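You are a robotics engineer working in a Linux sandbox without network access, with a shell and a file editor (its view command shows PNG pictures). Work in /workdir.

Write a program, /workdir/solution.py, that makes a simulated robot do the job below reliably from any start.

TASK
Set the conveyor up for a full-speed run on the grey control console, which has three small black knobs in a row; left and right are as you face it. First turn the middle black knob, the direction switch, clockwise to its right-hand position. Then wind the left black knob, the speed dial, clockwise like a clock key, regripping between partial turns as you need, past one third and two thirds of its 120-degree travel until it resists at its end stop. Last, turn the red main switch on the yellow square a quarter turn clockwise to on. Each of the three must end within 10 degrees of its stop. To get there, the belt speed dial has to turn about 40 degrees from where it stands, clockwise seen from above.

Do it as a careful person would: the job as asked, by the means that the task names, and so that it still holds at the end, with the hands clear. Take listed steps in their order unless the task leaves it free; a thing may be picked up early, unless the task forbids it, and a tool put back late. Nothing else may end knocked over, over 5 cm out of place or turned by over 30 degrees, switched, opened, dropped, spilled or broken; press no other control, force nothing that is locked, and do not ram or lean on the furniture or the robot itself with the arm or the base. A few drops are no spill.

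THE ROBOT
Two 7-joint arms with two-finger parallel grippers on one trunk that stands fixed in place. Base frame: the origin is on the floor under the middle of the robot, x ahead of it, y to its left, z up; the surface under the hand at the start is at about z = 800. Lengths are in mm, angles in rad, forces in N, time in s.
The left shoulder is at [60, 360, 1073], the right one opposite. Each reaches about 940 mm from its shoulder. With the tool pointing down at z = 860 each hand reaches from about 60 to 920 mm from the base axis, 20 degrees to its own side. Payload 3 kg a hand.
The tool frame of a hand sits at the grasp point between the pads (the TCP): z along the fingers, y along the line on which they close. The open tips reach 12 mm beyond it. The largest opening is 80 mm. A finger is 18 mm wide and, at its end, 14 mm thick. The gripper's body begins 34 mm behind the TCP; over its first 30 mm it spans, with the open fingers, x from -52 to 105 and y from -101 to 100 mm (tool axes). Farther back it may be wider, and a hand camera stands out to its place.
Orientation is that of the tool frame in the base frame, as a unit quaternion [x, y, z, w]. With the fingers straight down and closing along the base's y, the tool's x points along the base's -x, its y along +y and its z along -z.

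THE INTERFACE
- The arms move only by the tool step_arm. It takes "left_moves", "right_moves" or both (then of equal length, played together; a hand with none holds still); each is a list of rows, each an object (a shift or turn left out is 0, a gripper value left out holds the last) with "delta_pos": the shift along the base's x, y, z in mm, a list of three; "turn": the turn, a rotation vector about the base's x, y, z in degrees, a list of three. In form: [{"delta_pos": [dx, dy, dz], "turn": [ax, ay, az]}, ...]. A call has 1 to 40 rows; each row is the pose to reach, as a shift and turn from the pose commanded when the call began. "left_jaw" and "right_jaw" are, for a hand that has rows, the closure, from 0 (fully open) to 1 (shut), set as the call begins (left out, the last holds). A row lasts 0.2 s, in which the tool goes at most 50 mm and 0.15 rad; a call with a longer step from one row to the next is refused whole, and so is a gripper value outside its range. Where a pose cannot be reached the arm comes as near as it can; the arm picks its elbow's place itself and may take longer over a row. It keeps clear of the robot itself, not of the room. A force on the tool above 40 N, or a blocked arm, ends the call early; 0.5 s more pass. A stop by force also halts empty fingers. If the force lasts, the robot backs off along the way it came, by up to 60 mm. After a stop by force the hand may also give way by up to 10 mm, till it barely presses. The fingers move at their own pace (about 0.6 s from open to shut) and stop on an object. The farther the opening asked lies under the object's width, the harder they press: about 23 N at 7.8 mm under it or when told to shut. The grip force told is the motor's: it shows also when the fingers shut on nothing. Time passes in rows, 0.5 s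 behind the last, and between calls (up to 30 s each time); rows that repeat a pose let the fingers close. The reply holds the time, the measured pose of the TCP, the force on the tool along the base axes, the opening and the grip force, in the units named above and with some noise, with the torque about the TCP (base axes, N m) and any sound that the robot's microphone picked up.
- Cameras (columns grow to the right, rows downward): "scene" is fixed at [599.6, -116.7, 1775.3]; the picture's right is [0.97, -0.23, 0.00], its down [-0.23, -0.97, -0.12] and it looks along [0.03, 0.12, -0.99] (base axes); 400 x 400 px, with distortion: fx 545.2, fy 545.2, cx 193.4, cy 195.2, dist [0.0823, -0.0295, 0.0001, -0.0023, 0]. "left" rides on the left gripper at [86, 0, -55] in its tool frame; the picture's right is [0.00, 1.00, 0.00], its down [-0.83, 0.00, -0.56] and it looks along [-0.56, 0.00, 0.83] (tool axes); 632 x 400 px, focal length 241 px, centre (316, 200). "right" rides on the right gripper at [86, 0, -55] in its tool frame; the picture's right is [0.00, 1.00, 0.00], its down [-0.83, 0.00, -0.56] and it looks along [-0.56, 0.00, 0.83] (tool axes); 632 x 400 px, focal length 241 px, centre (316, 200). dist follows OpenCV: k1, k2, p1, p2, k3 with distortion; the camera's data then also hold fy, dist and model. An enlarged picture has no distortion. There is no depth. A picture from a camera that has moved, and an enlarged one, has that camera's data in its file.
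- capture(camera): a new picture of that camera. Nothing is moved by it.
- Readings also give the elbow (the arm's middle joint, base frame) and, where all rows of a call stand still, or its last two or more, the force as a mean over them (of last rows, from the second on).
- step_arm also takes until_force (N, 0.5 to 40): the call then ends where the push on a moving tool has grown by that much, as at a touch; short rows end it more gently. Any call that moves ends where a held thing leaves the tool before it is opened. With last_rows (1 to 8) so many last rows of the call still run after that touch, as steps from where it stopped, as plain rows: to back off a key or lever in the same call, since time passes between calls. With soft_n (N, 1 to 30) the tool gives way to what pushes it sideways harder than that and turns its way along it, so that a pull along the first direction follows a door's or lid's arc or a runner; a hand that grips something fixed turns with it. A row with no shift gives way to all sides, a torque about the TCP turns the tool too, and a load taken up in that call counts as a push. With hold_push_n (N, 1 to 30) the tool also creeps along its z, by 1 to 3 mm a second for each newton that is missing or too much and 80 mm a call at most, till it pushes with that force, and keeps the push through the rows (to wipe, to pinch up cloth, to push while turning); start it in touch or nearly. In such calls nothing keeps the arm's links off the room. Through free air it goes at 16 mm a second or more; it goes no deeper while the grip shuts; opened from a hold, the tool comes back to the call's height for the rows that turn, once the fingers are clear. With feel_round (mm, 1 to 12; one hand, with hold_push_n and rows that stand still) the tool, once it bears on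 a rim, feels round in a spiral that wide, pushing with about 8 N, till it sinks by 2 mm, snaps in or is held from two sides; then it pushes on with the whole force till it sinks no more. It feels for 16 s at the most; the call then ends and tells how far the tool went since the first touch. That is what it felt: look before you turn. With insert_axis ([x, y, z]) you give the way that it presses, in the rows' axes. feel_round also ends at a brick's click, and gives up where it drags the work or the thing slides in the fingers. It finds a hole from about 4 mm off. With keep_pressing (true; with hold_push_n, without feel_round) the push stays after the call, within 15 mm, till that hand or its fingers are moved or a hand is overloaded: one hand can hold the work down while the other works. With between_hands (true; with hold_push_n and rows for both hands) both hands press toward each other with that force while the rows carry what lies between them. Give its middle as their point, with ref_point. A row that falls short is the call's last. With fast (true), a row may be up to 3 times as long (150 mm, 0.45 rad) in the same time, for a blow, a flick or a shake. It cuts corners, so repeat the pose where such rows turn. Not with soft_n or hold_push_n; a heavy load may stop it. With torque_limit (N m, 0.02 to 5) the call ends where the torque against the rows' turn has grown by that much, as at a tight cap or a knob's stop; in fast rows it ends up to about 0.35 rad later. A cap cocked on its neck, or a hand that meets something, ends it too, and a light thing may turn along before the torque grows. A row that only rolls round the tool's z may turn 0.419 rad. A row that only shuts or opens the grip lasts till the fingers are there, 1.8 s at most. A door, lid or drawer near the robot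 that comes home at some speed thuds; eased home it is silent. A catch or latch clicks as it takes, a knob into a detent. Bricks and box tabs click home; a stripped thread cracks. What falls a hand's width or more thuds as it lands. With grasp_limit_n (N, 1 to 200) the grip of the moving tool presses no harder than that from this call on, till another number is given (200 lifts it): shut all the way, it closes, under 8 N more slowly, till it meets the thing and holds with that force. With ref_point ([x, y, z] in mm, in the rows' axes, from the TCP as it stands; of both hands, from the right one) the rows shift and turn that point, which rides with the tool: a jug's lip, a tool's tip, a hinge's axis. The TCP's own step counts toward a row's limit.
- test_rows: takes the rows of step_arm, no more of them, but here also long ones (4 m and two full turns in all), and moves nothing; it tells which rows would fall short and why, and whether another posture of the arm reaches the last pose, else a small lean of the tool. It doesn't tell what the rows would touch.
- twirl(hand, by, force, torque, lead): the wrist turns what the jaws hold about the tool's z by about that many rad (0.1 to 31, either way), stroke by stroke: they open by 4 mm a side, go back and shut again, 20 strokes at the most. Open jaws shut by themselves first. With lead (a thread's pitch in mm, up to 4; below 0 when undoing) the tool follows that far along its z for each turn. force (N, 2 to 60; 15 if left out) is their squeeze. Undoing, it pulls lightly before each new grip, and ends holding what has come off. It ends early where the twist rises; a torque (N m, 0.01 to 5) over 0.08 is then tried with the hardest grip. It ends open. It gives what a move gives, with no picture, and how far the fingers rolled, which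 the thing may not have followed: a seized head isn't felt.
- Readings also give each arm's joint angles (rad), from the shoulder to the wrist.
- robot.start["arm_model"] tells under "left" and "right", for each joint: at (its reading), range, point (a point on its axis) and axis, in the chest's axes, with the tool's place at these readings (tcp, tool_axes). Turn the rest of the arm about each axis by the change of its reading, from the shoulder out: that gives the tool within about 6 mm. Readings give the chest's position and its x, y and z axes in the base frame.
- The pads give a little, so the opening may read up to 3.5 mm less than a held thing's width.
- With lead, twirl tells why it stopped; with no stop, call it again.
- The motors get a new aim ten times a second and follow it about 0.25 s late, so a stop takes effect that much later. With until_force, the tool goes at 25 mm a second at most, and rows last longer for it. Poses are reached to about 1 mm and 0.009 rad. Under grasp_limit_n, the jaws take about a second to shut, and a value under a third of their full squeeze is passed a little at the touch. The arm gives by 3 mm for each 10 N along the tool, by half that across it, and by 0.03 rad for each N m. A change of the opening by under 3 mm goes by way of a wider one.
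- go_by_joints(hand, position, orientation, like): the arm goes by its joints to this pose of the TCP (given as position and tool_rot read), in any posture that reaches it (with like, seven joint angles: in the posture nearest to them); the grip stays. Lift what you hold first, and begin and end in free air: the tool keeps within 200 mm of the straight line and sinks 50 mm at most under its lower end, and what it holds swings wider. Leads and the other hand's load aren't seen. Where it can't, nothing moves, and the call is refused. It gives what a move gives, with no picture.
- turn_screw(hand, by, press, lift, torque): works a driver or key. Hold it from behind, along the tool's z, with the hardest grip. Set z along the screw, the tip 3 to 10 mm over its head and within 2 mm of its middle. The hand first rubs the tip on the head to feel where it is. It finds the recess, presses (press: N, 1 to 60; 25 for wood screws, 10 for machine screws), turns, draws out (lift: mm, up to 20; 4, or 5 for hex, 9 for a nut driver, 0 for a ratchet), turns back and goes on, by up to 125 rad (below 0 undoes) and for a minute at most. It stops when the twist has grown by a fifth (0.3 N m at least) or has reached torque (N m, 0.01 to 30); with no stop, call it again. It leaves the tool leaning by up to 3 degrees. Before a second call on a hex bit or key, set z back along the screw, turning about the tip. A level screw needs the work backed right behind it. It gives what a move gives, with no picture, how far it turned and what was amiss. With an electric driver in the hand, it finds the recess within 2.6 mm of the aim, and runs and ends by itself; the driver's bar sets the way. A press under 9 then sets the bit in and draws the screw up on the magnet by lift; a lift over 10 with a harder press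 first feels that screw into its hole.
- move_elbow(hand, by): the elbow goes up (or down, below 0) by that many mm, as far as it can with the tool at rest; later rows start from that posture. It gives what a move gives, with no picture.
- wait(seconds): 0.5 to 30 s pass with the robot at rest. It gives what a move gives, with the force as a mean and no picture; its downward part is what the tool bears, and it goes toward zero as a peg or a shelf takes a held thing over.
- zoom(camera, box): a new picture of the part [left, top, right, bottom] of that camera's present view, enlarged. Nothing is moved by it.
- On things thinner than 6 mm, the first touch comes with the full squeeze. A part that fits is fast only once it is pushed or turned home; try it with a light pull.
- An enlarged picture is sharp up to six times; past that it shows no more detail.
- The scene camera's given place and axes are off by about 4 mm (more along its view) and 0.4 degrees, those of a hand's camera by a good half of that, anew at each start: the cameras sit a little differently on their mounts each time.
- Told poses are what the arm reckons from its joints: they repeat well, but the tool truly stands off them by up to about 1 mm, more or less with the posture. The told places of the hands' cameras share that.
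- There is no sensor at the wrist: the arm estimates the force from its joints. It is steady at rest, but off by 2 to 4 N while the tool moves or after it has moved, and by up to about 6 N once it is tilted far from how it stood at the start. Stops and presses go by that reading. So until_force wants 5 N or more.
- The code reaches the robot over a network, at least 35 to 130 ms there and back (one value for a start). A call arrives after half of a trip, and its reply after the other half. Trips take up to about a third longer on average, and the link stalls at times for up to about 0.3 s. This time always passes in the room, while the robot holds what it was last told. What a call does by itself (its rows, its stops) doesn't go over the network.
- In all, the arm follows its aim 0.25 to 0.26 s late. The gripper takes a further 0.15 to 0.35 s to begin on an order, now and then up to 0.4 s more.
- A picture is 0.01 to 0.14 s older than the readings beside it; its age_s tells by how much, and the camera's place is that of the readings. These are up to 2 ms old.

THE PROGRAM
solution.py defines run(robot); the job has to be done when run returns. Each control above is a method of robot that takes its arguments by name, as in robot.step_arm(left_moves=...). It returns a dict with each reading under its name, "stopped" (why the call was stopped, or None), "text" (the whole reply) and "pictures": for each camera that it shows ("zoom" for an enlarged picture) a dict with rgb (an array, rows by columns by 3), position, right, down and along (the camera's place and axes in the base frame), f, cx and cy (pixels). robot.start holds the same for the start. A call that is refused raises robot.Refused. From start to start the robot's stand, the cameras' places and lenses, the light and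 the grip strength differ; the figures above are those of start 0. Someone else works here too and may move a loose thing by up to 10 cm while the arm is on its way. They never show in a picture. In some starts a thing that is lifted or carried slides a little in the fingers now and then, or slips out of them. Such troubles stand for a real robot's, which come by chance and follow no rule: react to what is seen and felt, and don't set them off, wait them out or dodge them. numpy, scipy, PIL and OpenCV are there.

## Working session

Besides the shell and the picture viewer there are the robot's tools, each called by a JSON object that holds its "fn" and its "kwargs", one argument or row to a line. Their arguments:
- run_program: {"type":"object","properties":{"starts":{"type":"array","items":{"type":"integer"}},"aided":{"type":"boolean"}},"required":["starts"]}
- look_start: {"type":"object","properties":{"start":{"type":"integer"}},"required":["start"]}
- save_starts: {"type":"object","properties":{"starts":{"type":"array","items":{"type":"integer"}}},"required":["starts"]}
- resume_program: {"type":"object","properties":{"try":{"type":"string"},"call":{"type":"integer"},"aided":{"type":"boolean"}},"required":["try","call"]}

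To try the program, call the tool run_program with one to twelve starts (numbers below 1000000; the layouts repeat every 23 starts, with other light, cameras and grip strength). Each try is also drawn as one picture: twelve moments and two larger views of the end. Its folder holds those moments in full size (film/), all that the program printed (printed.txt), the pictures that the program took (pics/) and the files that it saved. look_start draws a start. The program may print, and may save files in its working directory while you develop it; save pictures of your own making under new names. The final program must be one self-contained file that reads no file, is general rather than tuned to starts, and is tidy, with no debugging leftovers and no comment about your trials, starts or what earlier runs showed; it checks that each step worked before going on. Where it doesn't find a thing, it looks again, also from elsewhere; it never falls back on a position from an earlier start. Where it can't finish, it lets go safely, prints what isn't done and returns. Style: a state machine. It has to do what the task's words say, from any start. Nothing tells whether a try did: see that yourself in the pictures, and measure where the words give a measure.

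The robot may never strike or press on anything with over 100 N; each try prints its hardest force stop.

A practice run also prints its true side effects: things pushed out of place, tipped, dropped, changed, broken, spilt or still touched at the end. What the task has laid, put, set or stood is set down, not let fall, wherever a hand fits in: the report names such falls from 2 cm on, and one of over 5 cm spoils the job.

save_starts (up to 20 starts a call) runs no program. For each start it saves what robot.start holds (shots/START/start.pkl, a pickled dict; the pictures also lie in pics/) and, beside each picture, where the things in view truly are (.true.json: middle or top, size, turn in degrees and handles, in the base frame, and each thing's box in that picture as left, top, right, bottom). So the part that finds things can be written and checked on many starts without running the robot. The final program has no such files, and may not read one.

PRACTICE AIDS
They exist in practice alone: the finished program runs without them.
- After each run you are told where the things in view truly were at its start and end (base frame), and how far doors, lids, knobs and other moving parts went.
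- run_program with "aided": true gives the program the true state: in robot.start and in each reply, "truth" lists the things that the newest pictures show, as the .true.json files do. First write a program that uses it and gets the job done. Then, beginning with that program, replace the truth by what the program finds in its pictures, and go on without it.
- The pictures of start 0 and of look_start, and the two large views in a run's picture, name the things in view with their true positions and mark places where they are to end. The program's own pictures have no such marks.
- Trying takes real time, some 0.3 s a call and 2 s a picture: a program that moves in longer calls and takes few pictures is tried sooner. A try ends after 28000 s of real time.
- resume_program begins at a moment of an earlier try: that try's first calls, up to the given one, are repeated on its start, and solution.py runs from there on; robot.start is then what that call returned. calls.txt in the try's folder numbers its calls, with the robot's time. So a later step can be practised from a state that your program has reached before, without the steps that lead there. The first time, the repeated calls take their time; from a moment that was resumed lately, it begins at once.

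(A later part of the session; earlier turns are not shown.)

View /workdir/runs/012_start777001/film.png

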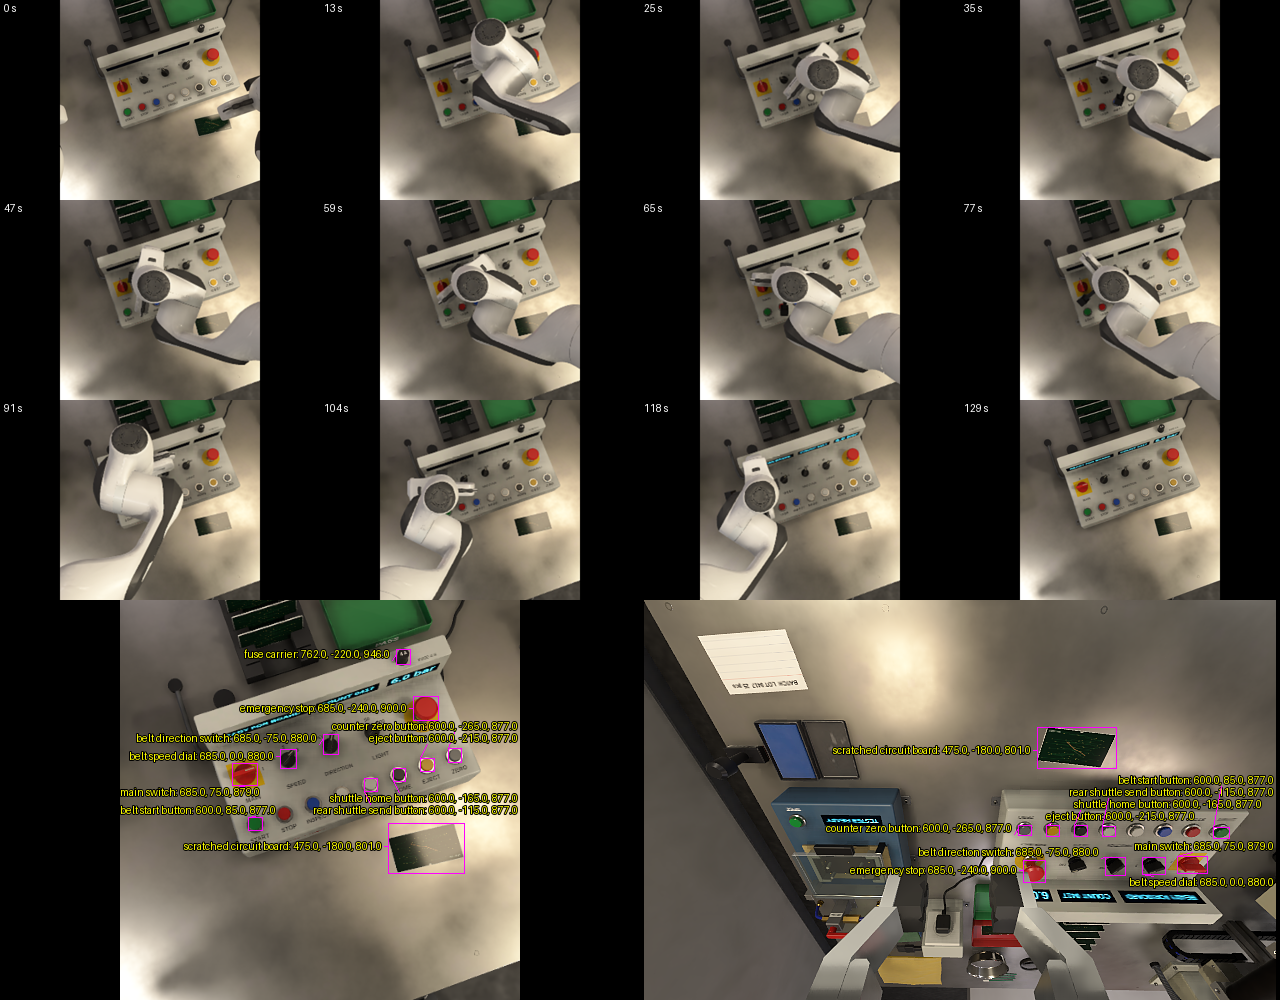

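{"fn": "run_program", "kwargs": {
  "starts": [250000,250001,250002,250003,250004,250005,468017,468018,468019,468020,468021,468022]
}}

```text
start 250000: the program ran to its end; ended at 125 s after 63 calls; force stops 0; side effects: none; picture: runs/013_start250000/film.png
truly, at the start (base frame, mm): belt direction switch middle [685.0, -75.0, 880.0], turned to -30.0 degrees (shut -30.0, open 30.0); belt speed dial middle [685.0, 0.0, 880.0], turned to -60.0 degrees (shut -60.0, open 60.0); main switch middle [685.0, 75.0, 879.0], turned to 0.0 degrees (shut 0.0, open 90.0); shuttle home button middle [600.0, -165.0, 877.0], slid to -0.0 (shut 0.0, open 3.0); eject button middle [600.0, -215.0, 877.0], slid to -0.0 (shut 0.0, open 3.0); rear shuttle send button middle [600.0, -115.0, 877.0], slid to -0.0 (shut 0.0, open 3.0); counter zero button middle [600.0, -265.0, 877.0], slid to -0.0 (shut 0.0, open 3.0); front shuttle send button middle [600.0, -65.0, 877.0], slid to -0.0 (shut 0.0, open 3.0); emergency stop middle [685.0, -240.0, 900.0], slid to 0.0 (shut 0.0, open 8.0); inspect button middle [600.0, -15.0, 877.0], slid to -0.0 (shut 0.0, open 3.0); light dial middle [685.0, -150.0, 880.0], turned to 60.0 degrees (shut -60.0, open 60.0); scratched circuit board middle [475.0, -180.0, 801.0], turned -96.0 degrees; fuse carrier middle [762.0, -220.0, 946.0], turned -90.0 degrees; belt stop button middle [600.0, 35.0, 877.0], slid to -0.0 (shut 0.0, open 3.0); belt start button middle [600.0, 85.0, 877.0], slid to -0.0 (shut 0.0, open 3.0); front fixture plate middle [740.0, 499.0, 1000.0], slid to 0.0 (shut 0.0, open 932.0)
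truly, at the end (base frame, mm): belt direction switch middle [685.0, -75.0, 880.0], turned to 30.0 degrees (shut -30.0, open 30.0); belt speed dial middle [685.0, 0.0, 880.0], turned to 60.0 degrees (shut -60.0, open 60.0); main switch middle [685.0, 75.0, 879.0], turned to 90.0 degrees (shut 0.0, open 90.0); counter zero button middle [600.0, -265.0, 877.0], slid to -0.0 (shut 0.0, open 3.0); eject button middle [600.0, -215.0, 877.0], slid to -0.0 (shut 0.0, open 3.0); shuttle home button middle [600.0, -165.0, 877.0], slid to -0.0 (shut 0.0, open 3.0); emergency stop middle [685.0, -240.0, 900.0], slid to 0.0 (shut 0.0, open 8.0); scratched circuit board middle [475.0, -180.0, 801.0], turned -96.0 degrees; rear shuttle send button middle [600.0, -115.0, 877.0], slid to -0.0 (shut 0.0, open 3.0); fuse carrier middle [762.0, -220.0, 946.0], turned -90.0 degrees; belt start button middle [600.0, 85.0, 877.0], slid to -0.0 (shut 0.0, open 3.0)
truly, parts that move: belt direction switch turns from -30 (shut) to 30 (open) degrees: -30 at the start, -30 to 30 on the way, 30 at the end; belt speed dial turns from -60 (shut) to 60 (open) degrees: -60 at the start, -60 to 60 on the way, 60 at the end; main switch turns from 0 (shut) to 90 (open) degrees: 0 at the start, 0 to 90 on the way, 90 at the end; shuttle home button slides from 0 (shut) to 3 (open) mm: -0 at the start, -0 to -0 on the way, -0 at the end; eject button slides from 0 (shut) to 3 (open) mm: -0 at the start, -0 to -0 on the way, -0 at the end; rear shuttle send button slides from 0 (shut) to 3 (open) mm: -0 at the start, -0 to -0 on the way, -0 at the end; counter zero button slides from 0 (shut) to 3 (open) mm: -0 at the start, -0 to -0 on the way, -0 at the end; front shuttle send button slides from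 0 (shut) to 3 (open) mm: -0 at the start, -0 to -0 on the way, -0 at the end
Pointers: direction switch -30 of 30, speed dial -59 of 60, main switch -1 of 90
The direction switch resists at its stop.
Pointers: direction switch 30 of 30, speed dial -61 of 60, main switch -1 of 90
The speed dial resists at its stop.
Pointers: direction switch 33 of 30, speed dial 60 of 60, main switch -1 of 90
Pointers: direction switch 30 of 30, speed dial 60 of 60, main switch -1 of 90
The main switch resists at its stop.
Pointers: direction switch 31 of 30, speed dial 60 of 60, main switch 90 of 90
Done: direction switch, speed dial and main switch are at their stops.

start 250001: the program ran to its end; ended at 129 s after 65 calls; force stops 0; side effects: none; picture: runs/013_start250001/film.png
truly, at the start (base frame, mm): belt direction switch middle [685.0, -125.0, 880.0], turned to -30.0 degrees (shut -30.0, open 30.0); belt speed dial middle [685.0, -50.0, 880.0], turned to -60.0 degrees (shut -60.0, open 60.0); main switch middle [685.0, 25.0, 879.0], turned to 0.0 degrees (shut 0.0, open 90.0); eject button middle [600.0, -265.0, 877.0], slid to -0.0 (shut 0.0, open 3.0); counter zero button middle [600.0, -315.0, 877.0], slid to -0.0 (shut 0.0, open 3.0); shuttle home button middle [600.0, -215.0, 877.0], slid to -0.0 (shut 0.0, open 3.0); belt start button middle [600.0, 35.0, 877.0], slid to -0.0 (shut 0.0, open 3.0); rear shuttle send button middle [600.0, -165.0, 877.0], slid to -0.0 (shut 0.0, open 3.0); emergency stop middle [685.0, -290.0, 900.0], slid to 0.0 (shut 0.0, open 8.0); belt stop button middle [600.0, -15.0, 877.0], slid to -0.0 (shut 0.0, open 3.0); front shuttle send button middle [600.0, -115.0, 877.0], slid to -0.0 (shut 0.0, open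 3.0); light dial middle [685.0, -200.0, 880.0], turned to 60.0 degrees (shut -60.0, open 60.0); fuse carrier middle [762.0, -270.0, 946.0], turned -90.0 degrees; scratched circuit board middle [475.0, -230.0, 801.0], turned -96.0 degrees; inspect button middle [600.0, -65.0, 877.0], slid to -0.0 (shut 0.0, open 3.0); front fixture plate middle [740.0, 449.0, 1000.0], slid to 0.0 (shut 0.0, open 932.0)
truly, at the end (base frame, mm): belt direction switch middle [685.0, -125.0, 880.0], turned to 30.0 degrees (shut -30.0, open 30.0); belt speed dial middle [685.0, -50.0, 880.0], turned to 60.0 degrees (shut -60.0, open 60.0); main switch middle [685.0, 25.0, 879.0], turned to 90.0 degrees (shut 0.0, open 90.0); counter zero button middle [600.0, -315.0, 877.0], slid to -0.0 (shut 0.0, open 3.0); eject button middle [600.0, -265.0, 877.0], slid to -0.0 (shut 0.0, open 3.0); shuttle home button middle [600.0, -215.0, 877.0], slid to -0.0 (shut 0.0, open 3.0); front fixture plate middle [740.0, 449.0, 1000.0], slid to 0.0 (shut 0.0, open 932.0); scratched circuit board middle [475.0, -230.0, 801.0], turned -96.0 degrees; emergency stop middle [685.0, -290.0, 900.0], slid to 0.0 (shut 0.0, open 8.0); rear shuttle send button middle [600.0, -165.0, 877.0], slid to -0.0 (shut 0.0, open 3.0); fuse carrier middle [762.0, -270.0, 946.0], turned -90.0 degrees; front shuttle send button middle [600.0, -115.0, 877.0], slid to -0.0 (shut 0.0, open 3.0); light dial middle [685.0, -200.0, 880.0], turned to 60.0 degrees (shut -60.0, open 60.0)
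truly, parts that move: belt direction switch turns from -30 (shut) to 30 (open) degrees: -30 at the start, -30 to 30 on the way, 30 at the end; belt speed dial turns from -60 (shut) to 60 (open) degrees: -60 at the start, -60 to 60 on the way, 60 at the end; main switch turns from 0 (shut) to 90 (open) degrees: 0 at the start, 0 to 90 on the way, 90 at the end; eject button slides from 0 (shut) to 3 (open) mm: -0 at the start, -0 to -0 on the way, -0 at the end; counter zero button slides from 0 (shut) to 3 (open) mm: -0 at the start, -0 to -0 on the way, -0 at the end; shuttle home button slides from 0 (shut) to 3 (open) mm: -0 at the start, -0 to -0 on the way, -0 at the end; belt start button slides from 0 (shut) to 3 (open) mm: -0 at the start, -0 to -0 on the way, -0 at the end; rear shuttle send button slides from 0 (shut) to 3 (open) mm: -0 at the start, -0 to -0 on the way, -0 at the end
Pointers: direction switch -31 of 30, speed dial -59 of 60, main switch -2 of 90
The direction switch resists at its stop.
Pointers: direction switch 30 of 30, speed dial -58 of 60, main switch -1 of 90
The speed dial resists at its stop.
Pointers: direction switch 32 of 30, speed dial 59 of 60, main switch -2 of 90
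Pointers: direction switch 31 of 30, speed dial 59 of 60, main switch -0 of 90
The main switch resists at its stop.
Pointers: direction switch 31 of 30, speed dial 60 of 60, main switch 92 of 90
Done: direction switch, speed dial and main switch are at their stops.

start 250002: the program ran to its end; ended at 126 s after 63 calls; force stops 0; side effects: none; picture: runs/013_start250002/film.png
truly, at the start (base frame, mm): belt direction switch middle [685.0, -75.0, 880.0], turned to -30.0 degrees (shut -30.0, open 30.0); belt speed dial middle [685.0, 0.0, 880.0], turned to -60.0 degrees (shut -60.0, open 60.0); main switch middle [685.0, 75.0, 879.0], turned to 0.0 degrees (shut 0.0, open 90.0); counter zero button middle [600.0, -265.0, 877.0], slid to -0.0 (shut 0.0, open 3.0); eject button middle [600.0, -215.0, 877.0], slid to -0.0 (shut 0.0, open 3.0); emergency stop middle [685.0, -240.0, 900.0], slid to 0.0 (shut 0.0, open 8.0); shuttle home button middle [600.0, -165.0, 877.0], slid to -0.0 (shut 0.0, open 3.0); fuse carrier middle [762.0, -220.0, 946.0], turned -90.0 degrees; rear shuttle send button middle [600.0, -115.0, 877.0], slid to -0.0 (shut 0.0, open 3.0); light dial middle [685.0, -150.0, 880.0], turned to 60.0 degrees (shut -60.0, open 60.0); front shuttle send button middle [600.0, -65.0, 877.0], slid to -0.0 (shut 0.0, open 3.0); belt start button middle [600.0, 85.0, 877.0], slid to -0.0 (shut 0.0, open 3.0); scratched circuit board middle [475.0, -180.0, 801.0], turned -96.0 degrees; inspect button middle [600.0, -15.0, 877.0], slid to -0.0 (shut 0.0, open 3.0); belt stop button middle [600.0, 35.0, 877.0], slid to -0.0 (shut 0.0, open 3.0); front fixture plate middle [740.0, 499.0, 1000.0], slid to 0.0 (shut 0.0, open 932.0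)
truly, at the end (base frame, mm): belt direction switch middle [685.0, -75.0, 880.0], turned to 30.0 degrees (shut -30.0, open 30.0); belt speed dial middle [685.0, 0.0, 880.0], turned to 60.0 degrees (shut -60.0, open 60.0); main switch middle [685.0, 75.0, 879.0], turned to 90.0 degrees (shut 0.0, open 90.0); counter zero button middle [600.0, -265.0, 877.0], slid to -0.0 (shut 0.0, open 3.0); eject button middle [600.0, -215.0, 877.0], slid to -0.0 (shut 0.0, open 3.0); shuttle home button middle [600.0, -165.0, 877.0], slid to -0.0 (shut 0.0, open 3.0); emergency stop middle [685.0, -240.0, 900.0], slid to 0.0 (shut 0.0, open 8.0); scratched circuit board middle [475.0, -180.0, 801.0], turned -96.0 degrees; rear shuttle send button middle [600.0, -115.0, 877.0], slid to -0.0 (shut 0.0, open 3.0); fuse carrier middle [762.0, -220.0, 946.0], turned -90.0 degrees; belt start button middle [600.0, 85.0, 877.0], slid to -0.0 (shut 0.0, open 3.0)
truly, parts that move: belt direction switch turns from -30 (shut) to 30 (open) degrees: -30 at the start, -30 to 30 on the way, 30 at the end; belt speed dial turns from -60 (shut) to 60 (open) degrees: -60 at the start, -60 to 60 on the way, 60 at the end; main switch turns from 0 (shut) to 90 (open) degrees: 0 at the start, 0 to 90 on the way, 90 at the end; counter zero button slides from 0 (shut) to 3 (open) mm: -0 at the start, -0 to -0 on the way, -0 at the end; eject button slides from 0 (shut) to 3 (open) mm: -0 at the start, -0 to -0 on the way, -0 at the end; emergency stop slides from 0 (shut) to 8 (open) mm: 0 at the start, 0 to 0 on the way, 0 at the end; shuttle home button slides from 0 (shut) to 3 (open) mm: -0 at the start, -0 to -0 on the way, -0 at the end; rear shuttle send button slides from 0 (shut) to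 3 (open) mm: -0 at the start, -0 to -0 on the way, -0 at the end
Pointers: direction switch -31 of 30, speed dial -60 of 60, main switch -2 of 90
The direction switch resists at its stop.
Pointers: direction switch 30 of 30, speed dial -60 of 60, main switch -2 of 90
The speed dial resists at its stop.
Pointers: direction switch 34 of 30, speed dial 59 of 60, main switch -2 of 90
Pointers: direction switch 31 of 30, speed dial 60 of 60, main switch -1 of 90
The main switch resists at its stop.
Pointers: direction switch 31 of 30, speed dial 60 of 60, main switch 90 of 90
Done: direction switch, speed dial and main switch are at their stops.

start 250003: the program ran to its end; ended at 134 s after 64 calls; force stops 0; side effects: none; picture: runs/013_start250003/film.png
truly, at the start (base frame, mm): belt direction switch middle [685.0, -125.0, 880.0], turned to -30.0 degrees (shut -30.0, open 30.0); belt speed dial middle [685.0, -50.0, 880.0], turned to -60.0 degrees (shut -60.0, open 60.0); main switch middle [685.0, 25.0, 879.0], turned to 0.0 degrees (shut 0.0, open 90.0); eject button middle [600.0, -265.0, 877.0], slid to -0.0 (shut 0.0, open 3.0); belt start button middle [600.0, 35.0, 877.0], slid to -0.0 (shut 0.0, open 3.0); shuttle home button middle [600.0, -215.0, 877.0], slid to -0.0 (shut 0.0, open 3.0); counter zero button middle [600.0, -315.0, 877.0], slid to -0.0 (shut 0.0, open 3.0); emergency stop middle [685.0, -290.0, 900.0], slid to 0.0 (shut 0.0, open 8.0); fuse carrier middle [762.0, -270.0, 946.0], turned -90.0 degrees; rear shuttle send button middle [600.0, -165.0, 877.0], slid to -0.0 (shut 0.0, open 3.0); light dial middle [685.0, -200.0, 880.0], turned to 60.0 degrees (shut -60.0, open 60.0); belt stop button middle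 [600.0, -15.0, 877.0], slid to -0.0 (shut 0.0, open 3.0); front shuttle send button middle [600.0, -115.0, 877.0], slid to -0.0 (shut 0.0, open 3.0); inspect button middle [600.0, -65.0, 877.0], slid to -0.0 (shut 0.0, open 3.0); front fixture plate middle [740.0, 450.0, 1000.0], slid to 0.0 (shut 0.0, open 932.0); scratched circuit board middle [475.0, -230.0, 801.0], turned -96.0 degrees
truly, at the end (base frame, mm): belt direction switch middle [685.0, -125.0, 880.0], turned to 30.0 degrees (shut -30.0, open 30.0); belt speed dial middle [685.0, -50.0, 880.0], turned to 60.0 degrees (shut -60.0, open 60.0); main switch middle [685.0, 25.0, 879.0], turned to 90.0 degrees (shut 0.0, open 90.0); counter zero button middle [600.0, -315.0, 877.0], slid to -0.0 (shut 0.0, open 3.0); eject button middle [600.0, -265.0, 877.0], slid to -0.0 (shut 0.0, open 3.0); shuttle home button middle [600.0, -215.0, 877.0], slid to -0.0 (shut 0.0, open 3.0); front fixture plate middle [740.0, 450.0, 1000.0], slid to 0.0 (shut 0.0, open 932.0); scratched circuit board middle [475.0, -230.0, 801.0], turned -96.0 degrees; emergency stop middle [685.0, -290.0, 900.0], slid to 0.0 (shut 0.0, open 8.0); rear shuttle send button middle [600.0, -165.0, 877.0], slid to -0.0 (shut 0.0, open 3.0); fuse carrier middle [762.0, -270.0, 946.0], turned -90.0 degrees; front shuttle send button middle [600.0, -115.0, 877.0], slid to -0.0 (shut 0.0, open 3.0); light dial middle [685.0, -200.0, 880.0], turned to 60.0 degrees (shut -60.0, open 60.0)
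truly, parts that move: belt direction switch turns from -30 (shut) to 30 (open) degrees: -30 at the start, -30 to 30 on the way, 30 at the end; belt speed dial turns from -60 (shut) to 60 (open) degrees: -60 at the start, -60 to 60 on the way, 60 at the end; main switch turns from 0 (shut) to 90 (open) degrees: 0 at the start, 0 to 90 on the way, 90 at the end; eject button slides from 0 (shut) to 3 (open) mm: -0 at the start, -0 to -0 on the way, -0 at the end; belt start button slides from 0 (shut) to 3 (open) mm: -0 at the start, -0 to -0 on the way, -0 at the end; shuttle home button slides from 0 (shut) to 3 (open) mm: -0 at the start, -0 to -0 on the way, -0 at the end; counter zero button slides from 0 (shut) to 3 (open) mm: -0 at the start, -0 to -0 on the way, -0 at the end; emergency stop slides from 0 (shut) to 8 (open) mm: 0 at the start, 0 to 0 on the way, 0 at the end
Pointers: direction switch -30 of 30, speed dial -61 of 60, main switch -3 of 90
The direction switch resists at its stop.
Pointers: direction switch 32 of 30, speed dial -60 of 60, main switch -2 of 90
The speed dial resists at its stop.
Pointers: direction switch 31 of 30, speed dial 62 of 60, main switch -1 of 90
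Pointers: direction switch 32 of 30, speed dial 60 of 60, main switch -0 of 90
The main switch resists at its stop.
Pointers: direction switch 32 of 30, speed dial 59 of 60, main switch 91 of 90
Done: direction switch, speed dial and main switch are at their stops.

start 250004: the program ran to its end; ended at 130 s after 64 calls; force stops 0; side effects: none; picture: runs/013_start250004/film.png
truly, at the start (base frame, mm): belt direction switch middle [685.0, -75.0, 880.0], turned to -30.0 degrees (shut -30.0, open 30.0); belt speed dial middle [685.0, 0.0, 880.0], turned to -60.0 degrees (shut -60.0, open 60.0); main switch middle [685.0, 75.0, 879.0], turned to 0.0 degrees (shut 0.0, open 90.0); fuse carrier middle [762.0, -220.0, 946.0], turned -90.0 degrees; emergency stop middle [685.0, -240.0, 900.0], slid to 0.0 (shut 0.0, open 8.0); eject button middle [600.0, -215.0, 877.0], slid to -0.0 (shut 0.0, open 3.0); counter zero button middle [600.0, -265.0, 877.0], slid to -0.0 (shut 0.0, open 3.0); shuttle home button middle [600.0, -165.0, 877.0], slid to -0.0 (shut 0.0, open 3.0); light dial middle [685.0, -150.0, 880.0], turned to 60.0 degrees (shut -60.0, open 60.0); rear shuttle send button middle [600.0, -115.0, 877.0], slid to -0.0 (shut 0.0, open 3.0); belt start button middle [600.0, 85.0, 877.0], slid to -0.0 (shut 0.0, open 3.0); front shuttle send button middle [600.0, -65.0, 877.0], slid to -0.0 (shut 0.0, open 3.0); belt stop button middle [600.0, 35.0, 877.0], slid to -0.0 (shut 0.0, open 3.0); inspect button middle [600.0, -15.0, 877.0], slid to -0.0 (shut 0.0, open 3.0); front fixture plate middle [740.0, 499.0, 1000.0], slid to 0.0 (shut 0.0, open 932.0); scratched circuit board middle [475.0, -180.0, 801.0], turned -96.0 degrees
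truly, at the end (base frame, mm): belt direction switch middle [685.0, -75.0, 880.0], turned to 30.0 degrees (shut -30.0, open 30.0); belt speed dial middle [685.0, 0.0, 880.0], turned to 60.0 degrees (shut -60.0, open 60.0); main switch middle [685.0, 75.0, 879.0], turned to 90.0 degrees (shut 0.0, open 90.0); counter zero button middle [600.0, -265.0, 877.0], slid to -0.0 (shut 0.0, open 3.0); eject button middle [600.0, -215.0, 877.0], slid to -0.0 (shut 0.0, open 3.0); front fixture plate middle [740.0, 499.0, 1000.0], slid to 0.0 (shut 0.0, open 932.0); shuttle home button middle [600.0, -165.0, 877.0], slid to -0.0 (shut 0.0, open 3.0); emergency stop middle [685.0, -240.0, 900.0], slid to 0.0 (shut 0.0, open 8.0); scratched circuit board middle [475.0, -180.0, 801.0], turned -96.0 degrees; rear shuttle send button middle [600.0, -115.0, 877.0], slid to -0.0 (shut 0.0, open 3.0); fuse carrier middle [762.0, -220.0, 946.0], turned -90.0 degrees; belt start button middle [600.0, 85.0, 877.0], slid to -0.0 (shut 0.0, open 3.0)
truly, parts that move: belt direction switch turns from -30 (shut) to 30 (open) degrees: -30 at the start, -30 to 30 on the way, 30 at the end; belt speed dial turns from -60 (shut) to 60 (open) degrees: -60 at the start, -60 to 60 on the way, 60 at the end; main switch turns from 0 (shut) to 90 (open) degrees: 0 at the start, 0 to 90 on the way, 90 at the end; emergency stop slides from 0 (shut) to 8 (open) mm: 0 at the start, 0 to 0 on the way, 0 at the end; eject button slides from 0 (shut) to 3 (open) mm: -0 at the start, -0 to -0 on the way, -0 at the end; counter zero button slides from 0 (shut) to 3 (open) mm: -0 at the start, -0 to -0 on the way, -0 at the end; shuttle home button slides from 0 (shut) to 3 (open) mm: -0 at the start,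 -0 to -0 on the way, -0 at the end; light dial turns from -60 (shut) to 60 (open) degrees: 60 at the start, 60 to 60 on the way, 60 at the end
Pointers: direction switch -31 of 30, speed dial -61 of 60, main switch -4 of 90
The direction switch resists at its stop.
Pointers: direction switch 30 of 30, speed dial -62 of 60, main switch -4 of 90
The speed dial resists at its stop.
Pointers: direction switch 31 of 30, speed dial 63 of 60, main switch 0 of 90
Pointers: direction switch 29 of 30, speed dial 60 of 60, main switch 0 of 90
The main switch resists at its stop.
Pointers: direction switch 31 of 30, speed dial 60 of 60, main switch 90 of 90
Done: direction switch, speed dial and main switch are at their stops.

start 250005: the program ran to its end; ended at 129 s after 63 calls; force stops 0; side effects: none; picture: runs/013_start250005/film.png
truly, at the start (base frame, mm): belt direction switch middle [685.0, -125.0, 880.0], turned to -30.0 degrees (shut -30.0, open 30.0); belt speed dial middle [685.0, -50.0, 880.0], turned to -60.0 degrees (shut -60.0, open 60.0); main switch middle [685.0, 25.0, 879.0], turned to 0.0 degrees (shut 0.0, open 90.0); fuse carrier middle [762.0, -270.0, 946.0], turned -90.0 degrees; emergency stop middle [685.0, -290.0, 900.0], slid to 0.0 (shut 0.0, open 8.0); eject button middle [600.0, -265.0, 877.0], slid to -0.0 (shut 0.0, open 3.0); counter zero button middle [600.0, -315.0, 877.0], slid to -0.0 (shut 0.0, open 3.0); shuttle home button middle [600.0, -215.0, 877.0], slid to -0.0 (shut 0.0, open 3.0); light dial middle [685.0, -200.0, 880.0], turned to 60.0 degrees (shut -60.0, open 60.0); rear shuttle send button middle [600.0, -165.0, 877.0], slid to -0.0 (shut 0.0, open 3.0); front shuttle send button middle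 [600.0, -115.0, 877.0], slid to -0.0 (shut 0.0, open 3.0); inspect button middle [600.0, -65.0, 877.0], slid to -0.0 (shut 0.0, open 3.0); belt start button middle [600.0, 35.0, 877.0], slid to -0.0 (shut 0.0, open 3.0); belt stop button middle [600.0, -15.0, 877.0], slid to -0.0 (shut 0.0, open 3.0); scratched circuit board middle [475.0, -230.0, 801.0], turned -96.0 degrees; control console cord middle [831.0, -419.0, 810.0]
truly, at the end (base frame, mm): belt direction switch middle [685.0, -125.0, 880.0], turned to 30.0 degrees (shut -30.0, open 30.0); belt speed dial middle [685.0, -50.0, 880.0], turned to 60.0 degrees (shut -60.0, open 60.0); main switch middle [685.0, 25.0, 879.0], turned to 90.0 degrees (shut 0.0, open 90.0); counter zero button middle [600.0, -315.0, 877.0], slid to -0.0 (shut 0.0, open 3.0); eject button middle [600.0, -265.0, 877.0], slid to -0.0 (shut 0.0, open 3.0); shuttle home button middle [600.0, -215.0, 877.0], slid to -0.0 (shut 0.0, open 3.0); scratched circuit board middle [475.0, -230.0, 801.0], turned -96.0 degrees; emergency stop middle [685.0, -290.0, 900.0], slid to 0.0 (shut 0.0, open 8.0); rear shuttle send button middle [600.0, -165.0, 877.0], slid to -0.0 (shut 0.0, open 3.0); fuse carrier middle [762.0, -270.0, 946.0], turned -90.0 degrees; front shuttle send button middle [600.0, -115.0, 877.0], slid to -0.0 (shut 0.0, open 3.0); light dial middle [685.0, -200.0, 880.0], turned to 60.0 degrees (shut -60.0, open 60.0)
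truly, parts that move: belt direction switch turns from -30 (shut) to 30 (open) degrees: -30 at the start, -30 to 30 on the way, 30 at the end; belt speed dial turns from -60 (shut) to 60 (open) degrees: -60 at the start, -60 to 60 on the way, 60 at the end; main switch turns from 0 (shut) to 90 (open) degrees: 0 at the start, 0 to 90 on the way, 90 at the end; emergency stop slides from 0 (shut) to 8 (open) mm: 0 at the start, 0 to 0 on the way, 0 at the end; eject button slides from 0 (shut) to 3 (open) mm: -0 at the start, -0 to -0 on the way, -0 at the end; counter zero button slides from 0 (shut) to 3 (open) mm: -0 at the start, -0 to -0 on the way, -0 at the end; shuttle home button slides from 0 (shut) to 3 (open) mm: -0 at the start, -0 to -0 on the way, -0 at the end; light dial turns from -60 (shut) to 60 (open) degrees: 60 at the start, 60 to 60 on the way, 60 at the end
Pointers: direction switch -30 of 30, speed dial -59 of 60, main switch -2 of 90
The direction switch resists at its stop.
Pointers: direction switch 30 of 30, speed dial -61 of 60, main switch -2 of 90
The speed dial resists at its stop.
Pointers: direction switch 31 of 30, speed dial 61 of 60, main switch -1 of 90
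Pointers: direction switch 30 of 30, speed dial 60 of 60, main switch -1 of 90
The main switch resists at its stop.
Pointers: direction switch 30 of 30, speed dial 60 of 60, main switch 90 of 90
Done: direction switch, speed dial and main switch are at their stops.

start 468017: the program ran to its end; ended at 127 s after 63 calls; force stops 0; side effects: none; picture: runs/013_start468017/film.png
truly, at the start (base frame, mm): belt direction switch middle [685.0, -75.0, 880.0], turned to -30.0 degrees (shut -30.0, open 30.0); belt speed dial middle [685.0, 0.0, 880.0], turned to -60.0 degrees (shut -60.0, open 60.0); main switch middle [685.0, 75.0, 879.0], turned to 0.0 degrees (shut 0.0, open 90.0); counter zero button middle [600.0, -265.0, 877.0], slid to -0.0 (shut 0.0, open 3.0); eject button middle [600.0, -215.0, 877.0], slid to -0.0 (shut 0.0, open 3.0); shuttle home button middle [600.0, -165.0, 877.0], slid to -0.0 (shut 0.0, open 3.0); emergency stop middle [685.0, -240.0, 900.0], slid to 0.0 (shut 0.0, open 8.0); rear shuttle send button middle [600.0, -115.0, 877.0], slid to -0.0 (shut 0.0, open 3.0); scratched circuit board middle [475.0, -180.0, 801.0], turned -96.0 degrees; front shuttle send button middle [600.0, -65.0, 877.0], slid to -0.0 (shut 0.0, open 3.0); light dial middle [685.0, -150.0, 880.0], turned to 60.0 degrees (shut -60.0, open 60.0); fuse carrier middle [762.0, -220.0, 946.0], turned -90.0 degrees; front fixture plate middle [740.0, 499.0, 1000.0], slid to 0.0 (shut 0.0, open 932.0); belt start button middle [600.0, 85.0, 877.0], slid to -0.0 (shut 0.0, open 3.0); inspect button middle [600.0, -15.0, 877.0], slid to -0.0 (shut 0.0, open 3.0); belt stop button middle [600.0, 35.0, 877.0], slid to -0.0 (shut 0.0, open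 3.0)
truly, at the end (base frame, mm): belt direction switch middle [685.0, -75.0, 880.0], turned to 30.0 degrees (shut -30.0, open 30.0); belt speed dial middle [685.0, 0.0, 880.0], turned to 60.0 degrees (shut -60.0, open 60.0); main switch middle [685.0, 75.0, 879.0], turned to 90.0 degrees (shut 0.0, open 90.0); counter zero button middle [600.0, -265.0, 877.0], slid to -0.0 (shut 0.0, open 3.0); eject button middle [600.0, -215.0, 877.0], slid to -0.0 (shut 0.0, open 3.0); front fixture plate middle [740.0, 499.0, 1000.0], slid to 0.0 (shut 0.0, open 932.0); shuttle home button middle [600.0, -165.0, 877.0], slid to -0.0 (shut 0.0, open 3.0); emergency stop middle [685.0, -240.0, 900.0], slid to 0.0 (shut 0.0, open 8.0); scratched circuit board middle [475.0, -180.0, 801.0], turned -96.0 degrees; rear shuttle send button middle [600.0, -115.0, 877.0], slid to -0.0 (shut 0.0, open 3.0); fuse carrier middle [762.0, -220.0, 946.0], turned -90.0 degrees; belt start button middle [600.0, 85.0, 877.0], slid to -0.0 (shut 0.0, open 3.0)
truly, parts that move: belt direction switch turns from -30 (shut) to 30 (open) degrees: -30 at the start, -30 to 30 on the way, 30 at the end; belt speed dial turns from -60 (shut) to 60 (open) degrees: -60 at the start, -60 to 60 on the way, 60 at the end; main switch turns from 0 (shut) to 90 (open) degrees: 0 at the start, 0 to 90 on the way, 90 at the end; counter zero button slides from 0 (shut) to 3 (open) mm: -0 at the start, -0 to -0 on the way, -0 at the end; eject button slides from 0 (shut) to 3 (open) mm: -0 at the start, -0 to -0 on the way, -0 at the end; shuttle home button slides from 0 (shut) to 3 (open) mm: -0 at the start, -0 to -0 on the way, -0 at the end; emergency stop slides from 0 (shut) to 8 (open) mm: 0 at the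 start, 0 to 0 on the way, 0 at the end; rear shuttle send button slides from 0 (shut) to 3 (open) mm: -0 at the start, -0 to -0 on the way, -0 at the end
Pointers: direction switch -30 of 30, speed dial -59 of 60, main switch -2 of 90
The direction switch resists at its stop.
Pointers: direction switch 29 of 30, speed dial -59 of 60, main switch -2 of 90
The speed dial resists at its stop.
Pointers: direction switch 32 of 30, speed dial 60 of 60, main switch -3 of 90
Pointers: direction switch 31 of 30, speed dial 60 of 60, main switch -1 of 90
The main switch resists at its stop.
Pointers: direction switch 31 of 30, speed dial 60 of 60, main switch 91 of 90
Done: direction switch, speed dial and main switch are at their stops.

start 468018: the program ran to its end; ended at 129 s after 63 calls; force stops 0; side effects: none; picture: runs/013_start468018/film.png
truly, at the start (base frame, mm): belt direction switch middle [685.0, -125.0, 880.0], turned to -30.0 degrees (shut -30.0, open 30.0); belt speed dial middle [685.0, -50.0, 880.0], turned to -60.0 degrees (shut -60.0, open 60.0); main switch middle [685.0, 25.0, 879.0], turned to 0.0 degrees (shut 0.0, open 90.0); front fixture plate middle [740.0, 450.0, 1000.0], slid to 0.0 (shut 0.0, open 932.0); eject button middle [600.0, -265.0, 877.0], slid to -0.0 (shut 0.0, open 3.0); shuttle home button middle [600.0, -215.0, 877.0], slid to -0.0 (shut 0.0, open 3.0); counter zero button middle [600.0, -315.0, 877.0], slid to -0.0 (shut 0.0, open 3.0); rear shuttle send button middle [600.0, -165.0, 877.0], slid to -0.0 (shut 0.0, open 3.0); scratched circuit board middle [475.0, -230.0, 801.0], turned -96.0 degrees; front shuttle send button middle [600.0, -115.0, 877.0], slid to -0.0 (shut 0.0, open 3.0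); emergency stop middle [685.0, -290.0, 900.0], slid to 0.0 (shut 0.0, open 8.0); light dial middle [685.0, -200.0, 880.0], turned to 60.0 degrees (shut -60.0, open 60.0); belt start button middle [600.0, 35.0, 877.0], slid to -0.0 (shut 0.0, open 3.0); inspect button middle [600.0, -65.0, 877.0], slid to -0.0 (shut 0.0, open 3.0); fuse carrier middle [762.0, -270.0, 946.0], turned -90.0 degrees; front drag chain bend middle [712.0, 483.0, 826.0], slid to 0.0 (shut 0.0, open 468.0)
truly, at the end (base frame, mm): belt direction switch middle [685.0, -125.0, 880.0], turned to 30.0 degrees (shut -30.0, open 30.0); belt speed dial middle [685.0, -50.0, 880.0], turned to 60.0 degrees (shut -60.0, open 60.0); main switch middle [685.0, 25.0, 879.0], turned to 90.0 degrees (shut 0.0, open 90.0); counter zero button middle [600.0, -315.0, 877.0], slid to -0.0 (shut 0.0, open 3.0); eject button middle [600.0, -265.0, 877.0], slid to -0.0 (shut 0.0, open 3.0); shuttle home button middle [600.0, -215.0, 877.0], slid to -0.0 (shut 0.0, open 3.0); front fixture plate middle [740.0, 450.0, 1000.0], slid to 0.0 (shut 0.0, open 932.0); scratched circuit board middle [475.0, -230.0, 801.0], turned -96.0 degrees; emergency stop middle [685.0, -290.0, 900.0], slid to 0.0 (shut 0.0, open 8.0); rear shuttle send button middle [600.0, -165.0, 877.0], slid to -0.0 (shut 0.0, open 3.0); fuse carrier middle [762.0, -270.0, 946.0], turned -90.0 degrees; front shuttle send button middle [600.0, -115.0, 877.0], slid to -0.0 (shut 0.0, open 3.0); light dial middle [685.0, -200.0, 880.0], turned to 60.0 degrees (shut -60.0, open 60.0)
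truly, parts that move: belt direction switch turns from -30 (shut) to 30 (open) degrees: -30 at the start, -30 to 30 on the way, 30 at the end; belt speed dial turns from -60 (shut) to 60 (open) degrees: -60 at the start, -60 to 60 on the way, 60 at the end; main switch turns from 0 (shut) to 90 (open) degrees: 0 at the start, 0 to 90 on the way, 90 at the end; front fixture plate slides from 0 (shut) to 932 (open) mm: 0 at the start, 0 to 0 on the way, 0 at the end; eject button slides from 0 (shut) to 3 (open) mm: -0 at the start, -0 to -0 on the way, -0 at the end; shuttle home button slides from 0 (shut) to 3 (open) mm: -0 at the start, -0 to -0 on the way, -0 at the end; counter zero button slides from 0 (shut) to 3 (open) mm: -0 at the start, -0 to -0 on the way, -0 at the end; rear shuttle send button slides from 0 (shut) to 3 (open) mm: -0 at the start, -0 to -0 on the way, -0 at the end
Pointers: direction switch -30 of 30, speed dial -59 of 60, main switch -1 of 90
The direction switch resists at its stop.
Pointers: direction switch 30 of 30, speed dial -58 of 60, main switch -1 of 90
The speed dial resists at its stop.
Pointers: direction switch 31 of 30, speed dial 59 of 60, main switch -1 of 90
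Pointers: direction switch 30 of 30, speed dial 60 of 60, main switch -1 of 90
The main switch resists at its stop.
Pointers: direction switch 29 of 30, speed dial 60 of 60, main switch 90 of 90
Done: direction switch, speed dial and main switch are at their stops.

start 468019: the program ran to its end; ended at 125 s after 62 calls; force stops 0; side effects: none; picture: runs/013_start468019/film.png
truly, at the start (base frame, mm): belt direction switch middle [685.0, -75.0, 880.0], turned to -30.0 degrees (shut -30.0, open 30.0); belt speed dial middle [685.0, 0.0, 880.0], turned to -60.0 degrees (shut -60.0, open 60.0); main switch middle [685.0, 75.0, 879.0], turned to 0.0 degrees (shut 0.0, open 90.0); shuttle home button middle [600.0, -165.0, 877.0], slid to -0.0 (shut 0.0, open 3.0); rear shuttle send button middle [600.0, -115.0, 877.0], slid to -0.0 (shut 0.0, open 3.0); eject button middle [600.0, -215.0, 877.0], slid to -0.0 (shut 0.0, open 3.0); front shuttle send button middle [600.0, -65.0, 877.0], slid to -0.0 (shut 0.0, open 3.0); counter zero button middle [600.0, -265.0, 877.0], slid to -0.0 (shut 0.0, open 3.0); belt start button middle [600.0, 85.0, 877.0], slid to -0.0 (shut 0.0, open 3.0); inspect button middle [600.0, -15.0, 877.0], slid to -0.0 (shut 0.0, open 3.0); scratched circuit board middle [475.0, -180.0, 801.0], turned -96.0 degrees; belt stop button middle [600.0, 35.0, 877.0], slid to -0.0 (shut 0.0, open 3.0); emergency stop middle [685.0, -240.0, 900.0], slid to 0.0 (shut 0.0, open 8.0); light dial middle [685.0, -150.0, 880.0], turned to 60.0 degrees (shut -60.0, open 60.0); fuse carrier middle [762.0, -220.0, 946.0], turned -90.0 degrees; front fixture plate middle [740.0, 499.0, 1000.0], slid to 0.0 (shut 0.0, open 932.0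)
truly, at the end (base frame, mm): belt direction switch middle [685.0, -75.0, 880.0], turned to 30.0 degrees (shut -30.0, open 30.0); belt speed dial middle [685.0, 0.0, 880.0], turned to 60.0 degrees (shut -60.0, open 60.0); main switch middle [685.0, 75.0, 879.0], turned to 90.0 degrees (shut 0.0, open 90.0); counter zero button middle [600.0, -265.0, 877.0], slid to -0.0 (shut 0.0, open 3.0); eject button middle [600.0, -215.0, 877.0], slid to -0.0 (shut 0.0, open 3.0); shuttle home button middle [600.0, -165.0, 877.0], slid to -0.0 (shut 0.0, open 3.0); emergency stop middle [685.0, -240.0, 900.0], slid to 0.0 (shut 0.0, open 8.0); scratched circuit board middle [475.0, -180.0, 801.0], turned -96.0 degrees; rear shuttle send button middle [600.0, -115.0, 877.0], slid to -0.0 (shut 0.0, open 3.0); fuse carrier middle [762.0, -220.0, 946.0], turned -90.0 degrees; belt start button middle [600.0, 85.0, 877.0], slid to -0.0 (shut 0.0, open 3.0)
truly, parts that move: belt direction switch turns from -30 (shut) to 30 (open) degrees: -30 at the start, -30 to 30 on the way, 30 at the end; belt speed dial turns from -60 (shut) to 60 (open) degrees: -60 at the start, -60 to 60 on the way, 60 at the end; main switch turns from 0 (shut) to 90 (open) degrees: 0 at the start, 0 to 90 on the way, 90 at the end; shuttle home button slides from 0 (shut) to 3 (open) mm: -0 at the start, -0 to -0 on the way, -0 at the end; rear shuttle send button slides from 0 (shut) to 3 (open) mm: -0 at the start, -0 to -0 on the way, -0 at the end; eject button slides from 0 (shut) to 3 (open) mm: -0 at the start, -0 to -0 on the way, -0 at the end; front shuttle send button slides from 0 (shut) to 3 (open) mm: -0 at the start, -0 to -0 on the way, -0 at the end; counter zero button slides from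 0 (shut) to 3 (open) mm: -0 at the start, -0 to -0 on the way, -0 at the end
Pointers: direction switch -30 of 30, speed dial -61 of 60, main switch -3 of 90
The direction switch resists at its stop.
Pointers: direction switch 29 of 30, speed dial -61 of 60, main switch -3 of 90
The speed dial resists at its stop.
Pointers: direction switch 31 of 30, speed dial 61 of 60, main switch 0 of 90
Pointers: direction switch 29 of 30, speed dial 59 of 60, main switch -1 of 90
The main switch resists at its stop.
Pointers: direction switch 31 of 30, speed dial 59 of 60, main switch 89 of 90
Done: direction switch, speed dial and main switch are at their stops.

start 468020: the program ran to its end; ended at 129 s after 64 calls; force stops 0; side effects: none; picture: runs/013_start468020/film.png
truly, at the start (base frame, mm): belt direction switch middle [685.0, -125.0, 880.0], turned to -30.0 degrees (shut -30.0, open 30.0); belt speed dial middle [685.0, -50.0, 880.0], turned to -60.0 degrees (shut -60.0, open 60.0); main switch middle [685.0, 25.0, 879.0], turned to 0.0 degrees (shut 0.0, open 90.0); emergency stop middle [685.0, -290.0, 900.0], slid to 0.0 (shut 0.0, open 8.0); counter zero button middle [600.0, -315.0, 877.0], slid to -0.0 (shut 0.0, open 3.0); fuse carrier middle [762.0, -270.0, 946.0], turned -90.0 degrees; eject button middle [600.0, -265.0, 877.0], slid to -0.0 (shut 0.0, open 3.0); shuttle home button middle [600.0, -215.0, 877.0], slid to -0.0 (shut 0.0, open 3.0); light dial middle [685.0, -200.0, 880.0], turned to 60.0 degrees (shut -60.0, open 60.0); rear shuttle send button middle [600.0, -165.0, 877.0], slid to -0.0 (shut 0.0, open 3.0); front shuttle send button middle [600.0, -115.0, 877.0], slid to -0.0 (shut 0.0, open 3.0); scratched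 circuit board middle [475.0, -230.0, 801.0], turned -96.0 degrees; inspect button middle [600.0, -65.0, 877.0], slid to -0.0 (shut 0.0, open 3.0); belt start button middle [600.0, 35.0, 877.0], slid to -0.0 (shut 0.0, open 3.0); belt stop button middle [600.0, -15.0, 877.0], slid to -0.0 (shut 0.0, open 3.0); control console cord middle [831.0, -419.0, 810.0]
truly, at the end (base frame, mm): belt direction switch middle [685.0, -125.0, 880.0], turned to 30.0 degrees (shut -30.0, open 30.0); belt speed dial middle [685.0, -50.0, 880.0], turned to 60.0 degrees (shut -60.0, open 60.0); main switch middle [685.0, 25.0, 879.0], turned to 90.0 degrees (shut 0.0, open 90.0); counter zero button middle [600.0, -315.0, 877.0], slid to -0.0 (shut 0.0, open 3.0); eject button middle [600.0, -265.0, 877.0], slid to -0.0 (shut 0.0, open 3.0); shuttle home button middle [600.0, -215.0, 877.0], slid to -0.0 (shut 0.0, open 3.0); front fixture plate middle [740.0, 449.0, 1000.0], slid to 0.0 (shut 0.0, open 932.0); scratched circuit board middle [475.0, -230.0, 801.0], turned -96.0 degrees; emergency stop middle [685.0, -290.0, 900.0], slid to 0.0 (shut 0.0, open 8.0); rear shuttle send button middle [600.0, -165.0, 877.0], slid to -0.0 (shut 0.0, open 3.0); fuse carrier middle [762.0, -270.0, 946.0], turned -90.0 degrees; front shuttle send button middle [600.0, -115.0, 877.0], slid to -0.0 (shut 0.0, open 3.0); light dial middle [685.0, -200.0, 880.0], turned to 60.0 degrees (shut -60.0, open 60.0)
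truly, parts that move: belt direction switch turns from -30 (shut) to 30 (open) degrees: -30 at the start, -30 to 30 on the way, 30 at the end; belt speed dial turns from -60 (shut) to 60 (open) degrees: -60 at the start, -60 to 60 on the way, 60 at the end; main switch turns from 0 (shut) to 90 (open) degrees: 0 at the start, 0 to 90 on the way, 90 at the end; emergency stop slides from 0 (shut) to 8 (open) mm: 0 at the start, 0 to 0 on the way, 0 at the end; counter zero button slides from 0 (shut) to 3 (open) mm: -0 at the start, -0 to -0 on the way, -0 at the end; eject button slides from 0 (shut) to 3 (open) mm: -0 at the start, -0 to -0 on the way, -0 at the end; shuttle home button slides from 0 (shut) to 3 (open) mm: -0 at the start, -0 to -0 on the way, -0 at the end; light dial turns from -60 (shut) to 60 (open) degrees: 60 at the start, 60 to 60 on the way, 60 at the end
Pointers: direction switch -31 of 30, speed dial -60 of 60, main switch -3 of 90
The direction switch resists at its stop.
Pointers: direction switch 32 of 30, speed dial -62 of 60, main switch -2 of 90
The speed dial resists at its stop.
Pointers: direction switch 31 of 30, speed dial 63 of 60, main switch 0 of 90
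Pointers: direction switch 32 of 30, speed dial 60 of 60, main switch -1 of 90
The main switch resists at its stop.
Pointers: direction switch 32 of 30, speed dial 59 of 60, main switch 91 of 90
Done: direction switch, speed dial and main switch are at their stops.

start 468021: the program ran to its end; ended at 132 s after 65 calls; force stops 0; side effects: none; picture: runs/013_start468021/film.png
truly, at the start (base frame, mm): belt direction switch middle [685.0, -75.0, 880.0], turned to -30.0 degrees (shut -30.0, open 30.0); belt speed dial middle [685.0, 0.0, 880.0], turned to -60.0 degrees (shut -60.0, open 60.0); main switch middle [685.0, 75.0, 879.0], turned to 0.0 degrees (shut 0.0, open 90.0); front fixture plate middle [740.0, 499.0, 1000.0], slid to 0.0 (shut 0.0, open 932.0); eject button middle [600.0, -215.0, 877.0], slid to -0.0 (shut 0.0, open 3.0); counter zero button middle [600.0, -265.0, 877.0], slid to -0.0 (shut 0.0, open 3.0); shuttle home button middle [600.0, -165.0, 877.0], slid to -0.0 (shut 0.0, open 3.0); emergency stop middle [685.0, -240.0, 900.0], slid to 0.0 (shut 0.0, open 8.0); rear shuttle send button middle [600.0, -115.0, 877.0], slid to -0.0 (shut 0.0, open 3.0); belt start button middle [600.0, 85.0, 877.0], slid to -0.0 (shut 0.0, open 3.0); fuse carrier middle [762.0, -220.0, 946.0], turned -90.0 degrees; front shuttle send button middle [600.0, -65.0, 877.0], slid to -0.0 (shut 0.0, open 3.0); light dial middle [685.0, -150.0, 880.0], turned to 60.0 degrees (shut -60.0, open 60.0); scratched circuit board middle [475.0, -180.0, 801.0], turned -96.0 degrees; inspect button middle [600.0, -15.0, 877.0], slid to -0.0 (shut 0.0, open 3.0); belt stop button middle [600.0, 35.0, 877.0], slid to -0.0 (shut 0.0, open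 3.0)
truly, at the end (base frame, mm): belt direction switch middle [685.0, -75.0, 880.0], turned to 30.0 degrees (shut -30.0, open 30.0); belt speed dial middle [685.0, 0.0, 880.0], turned to 60.0 degrees (shut -60.0, open 60.0); main switch middle [685.0, 75.0, 879.0], turned to 90.0 degrees (shut 0.0, open 90.0); counter zero button middle [600.0, -265.0, 877.0], slid to -0.0 (shut 0.0, open 3.0); eject button middle [600.0, -215.0, 877.0], slid to -0.0 (shut 0.0, open 3.0); shuttle home button middle [600.0, -165.0, 877.0], slid to -0.0 (shut 0.0, open 3.0); emergency stop middle [685.0, -240.0, 900.0], slid to 0.0 (shut 0.0, open 8.0); scratched circuit board middle [475.0, -180.0, 801.0], turned -96.0 degrees; rear shuttle send button middle [600.0, -115.0, 877.0], slid to -0.0 (shut 0.0, open 3.0); fuse carrier middle [762.0, -220.0, 946.0], turned -90.0 degrees; belt start button middle [600.0, 85.0, 877.0], slid to -0.0 (shut 0.0, open 3.0)
truly, parts that move: belt direction switch turns from -30 (shut) to 30 (open) degrees: -30 at the start, -30 to 30 on the way, 30 at the end; belt speed dial turns from -60 (shut) to 60 (open) degrees: -60 at the start, -60 to 60 on the way, 60 at the end; main switch turns from 0 (shut) to 90 (open) degrees: 0 at the start, 0 to 90 on the way, 90 at the end; front fixture plate slides from 0 (shut) to 932 (open) mm: 0 at the start, 0 to 0 on the way, 0 at the end; eject button slides from 0 (shut) to 3 (open) mm: -0 at the start, -0 to -0 on the way, -0 at the end; counter zero button slides from 0 (shut) to 3 (open) mm: -0 at the start, -0 to -0 on the way, -0 at the end; shuttle home button slides from 0 (shut) to 3 (open) mm: -0 at the start, -0 to -0 on the way, -0 at the end; emergency stop slides from 0 (shut) to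 8 (open) mm: 0 at the start, 0 to 0 on the way, 0 at the end
Pointers: direction switch -30 of 30, speed dial -61 of 60, main switch -1 of 90
The direction switch resists at its stop.
Pointers: direction switch 29 of 30, speed dial -59 of 60, main switch -1 of 90
The speed dial resists at its stop.
Pointers: direction switch 31 of 30, speed dial 59 of 60, main switch -2 of 90
Pointers: direction switch 30 of 30, speed dial 61 of 60, main switch -2 of 90
The main switch resists at its stop.
Pointers: direction switch 30 of 30, speed dial 60 of 60, main switch 90 of 90
Done: direction switch, speed dial and main switch are at their stops.

start 468022: the program ran to its end; ended at 132 s after 63 calls; force stops 0; side effects: none; picture: runs/013_start468022/film.png
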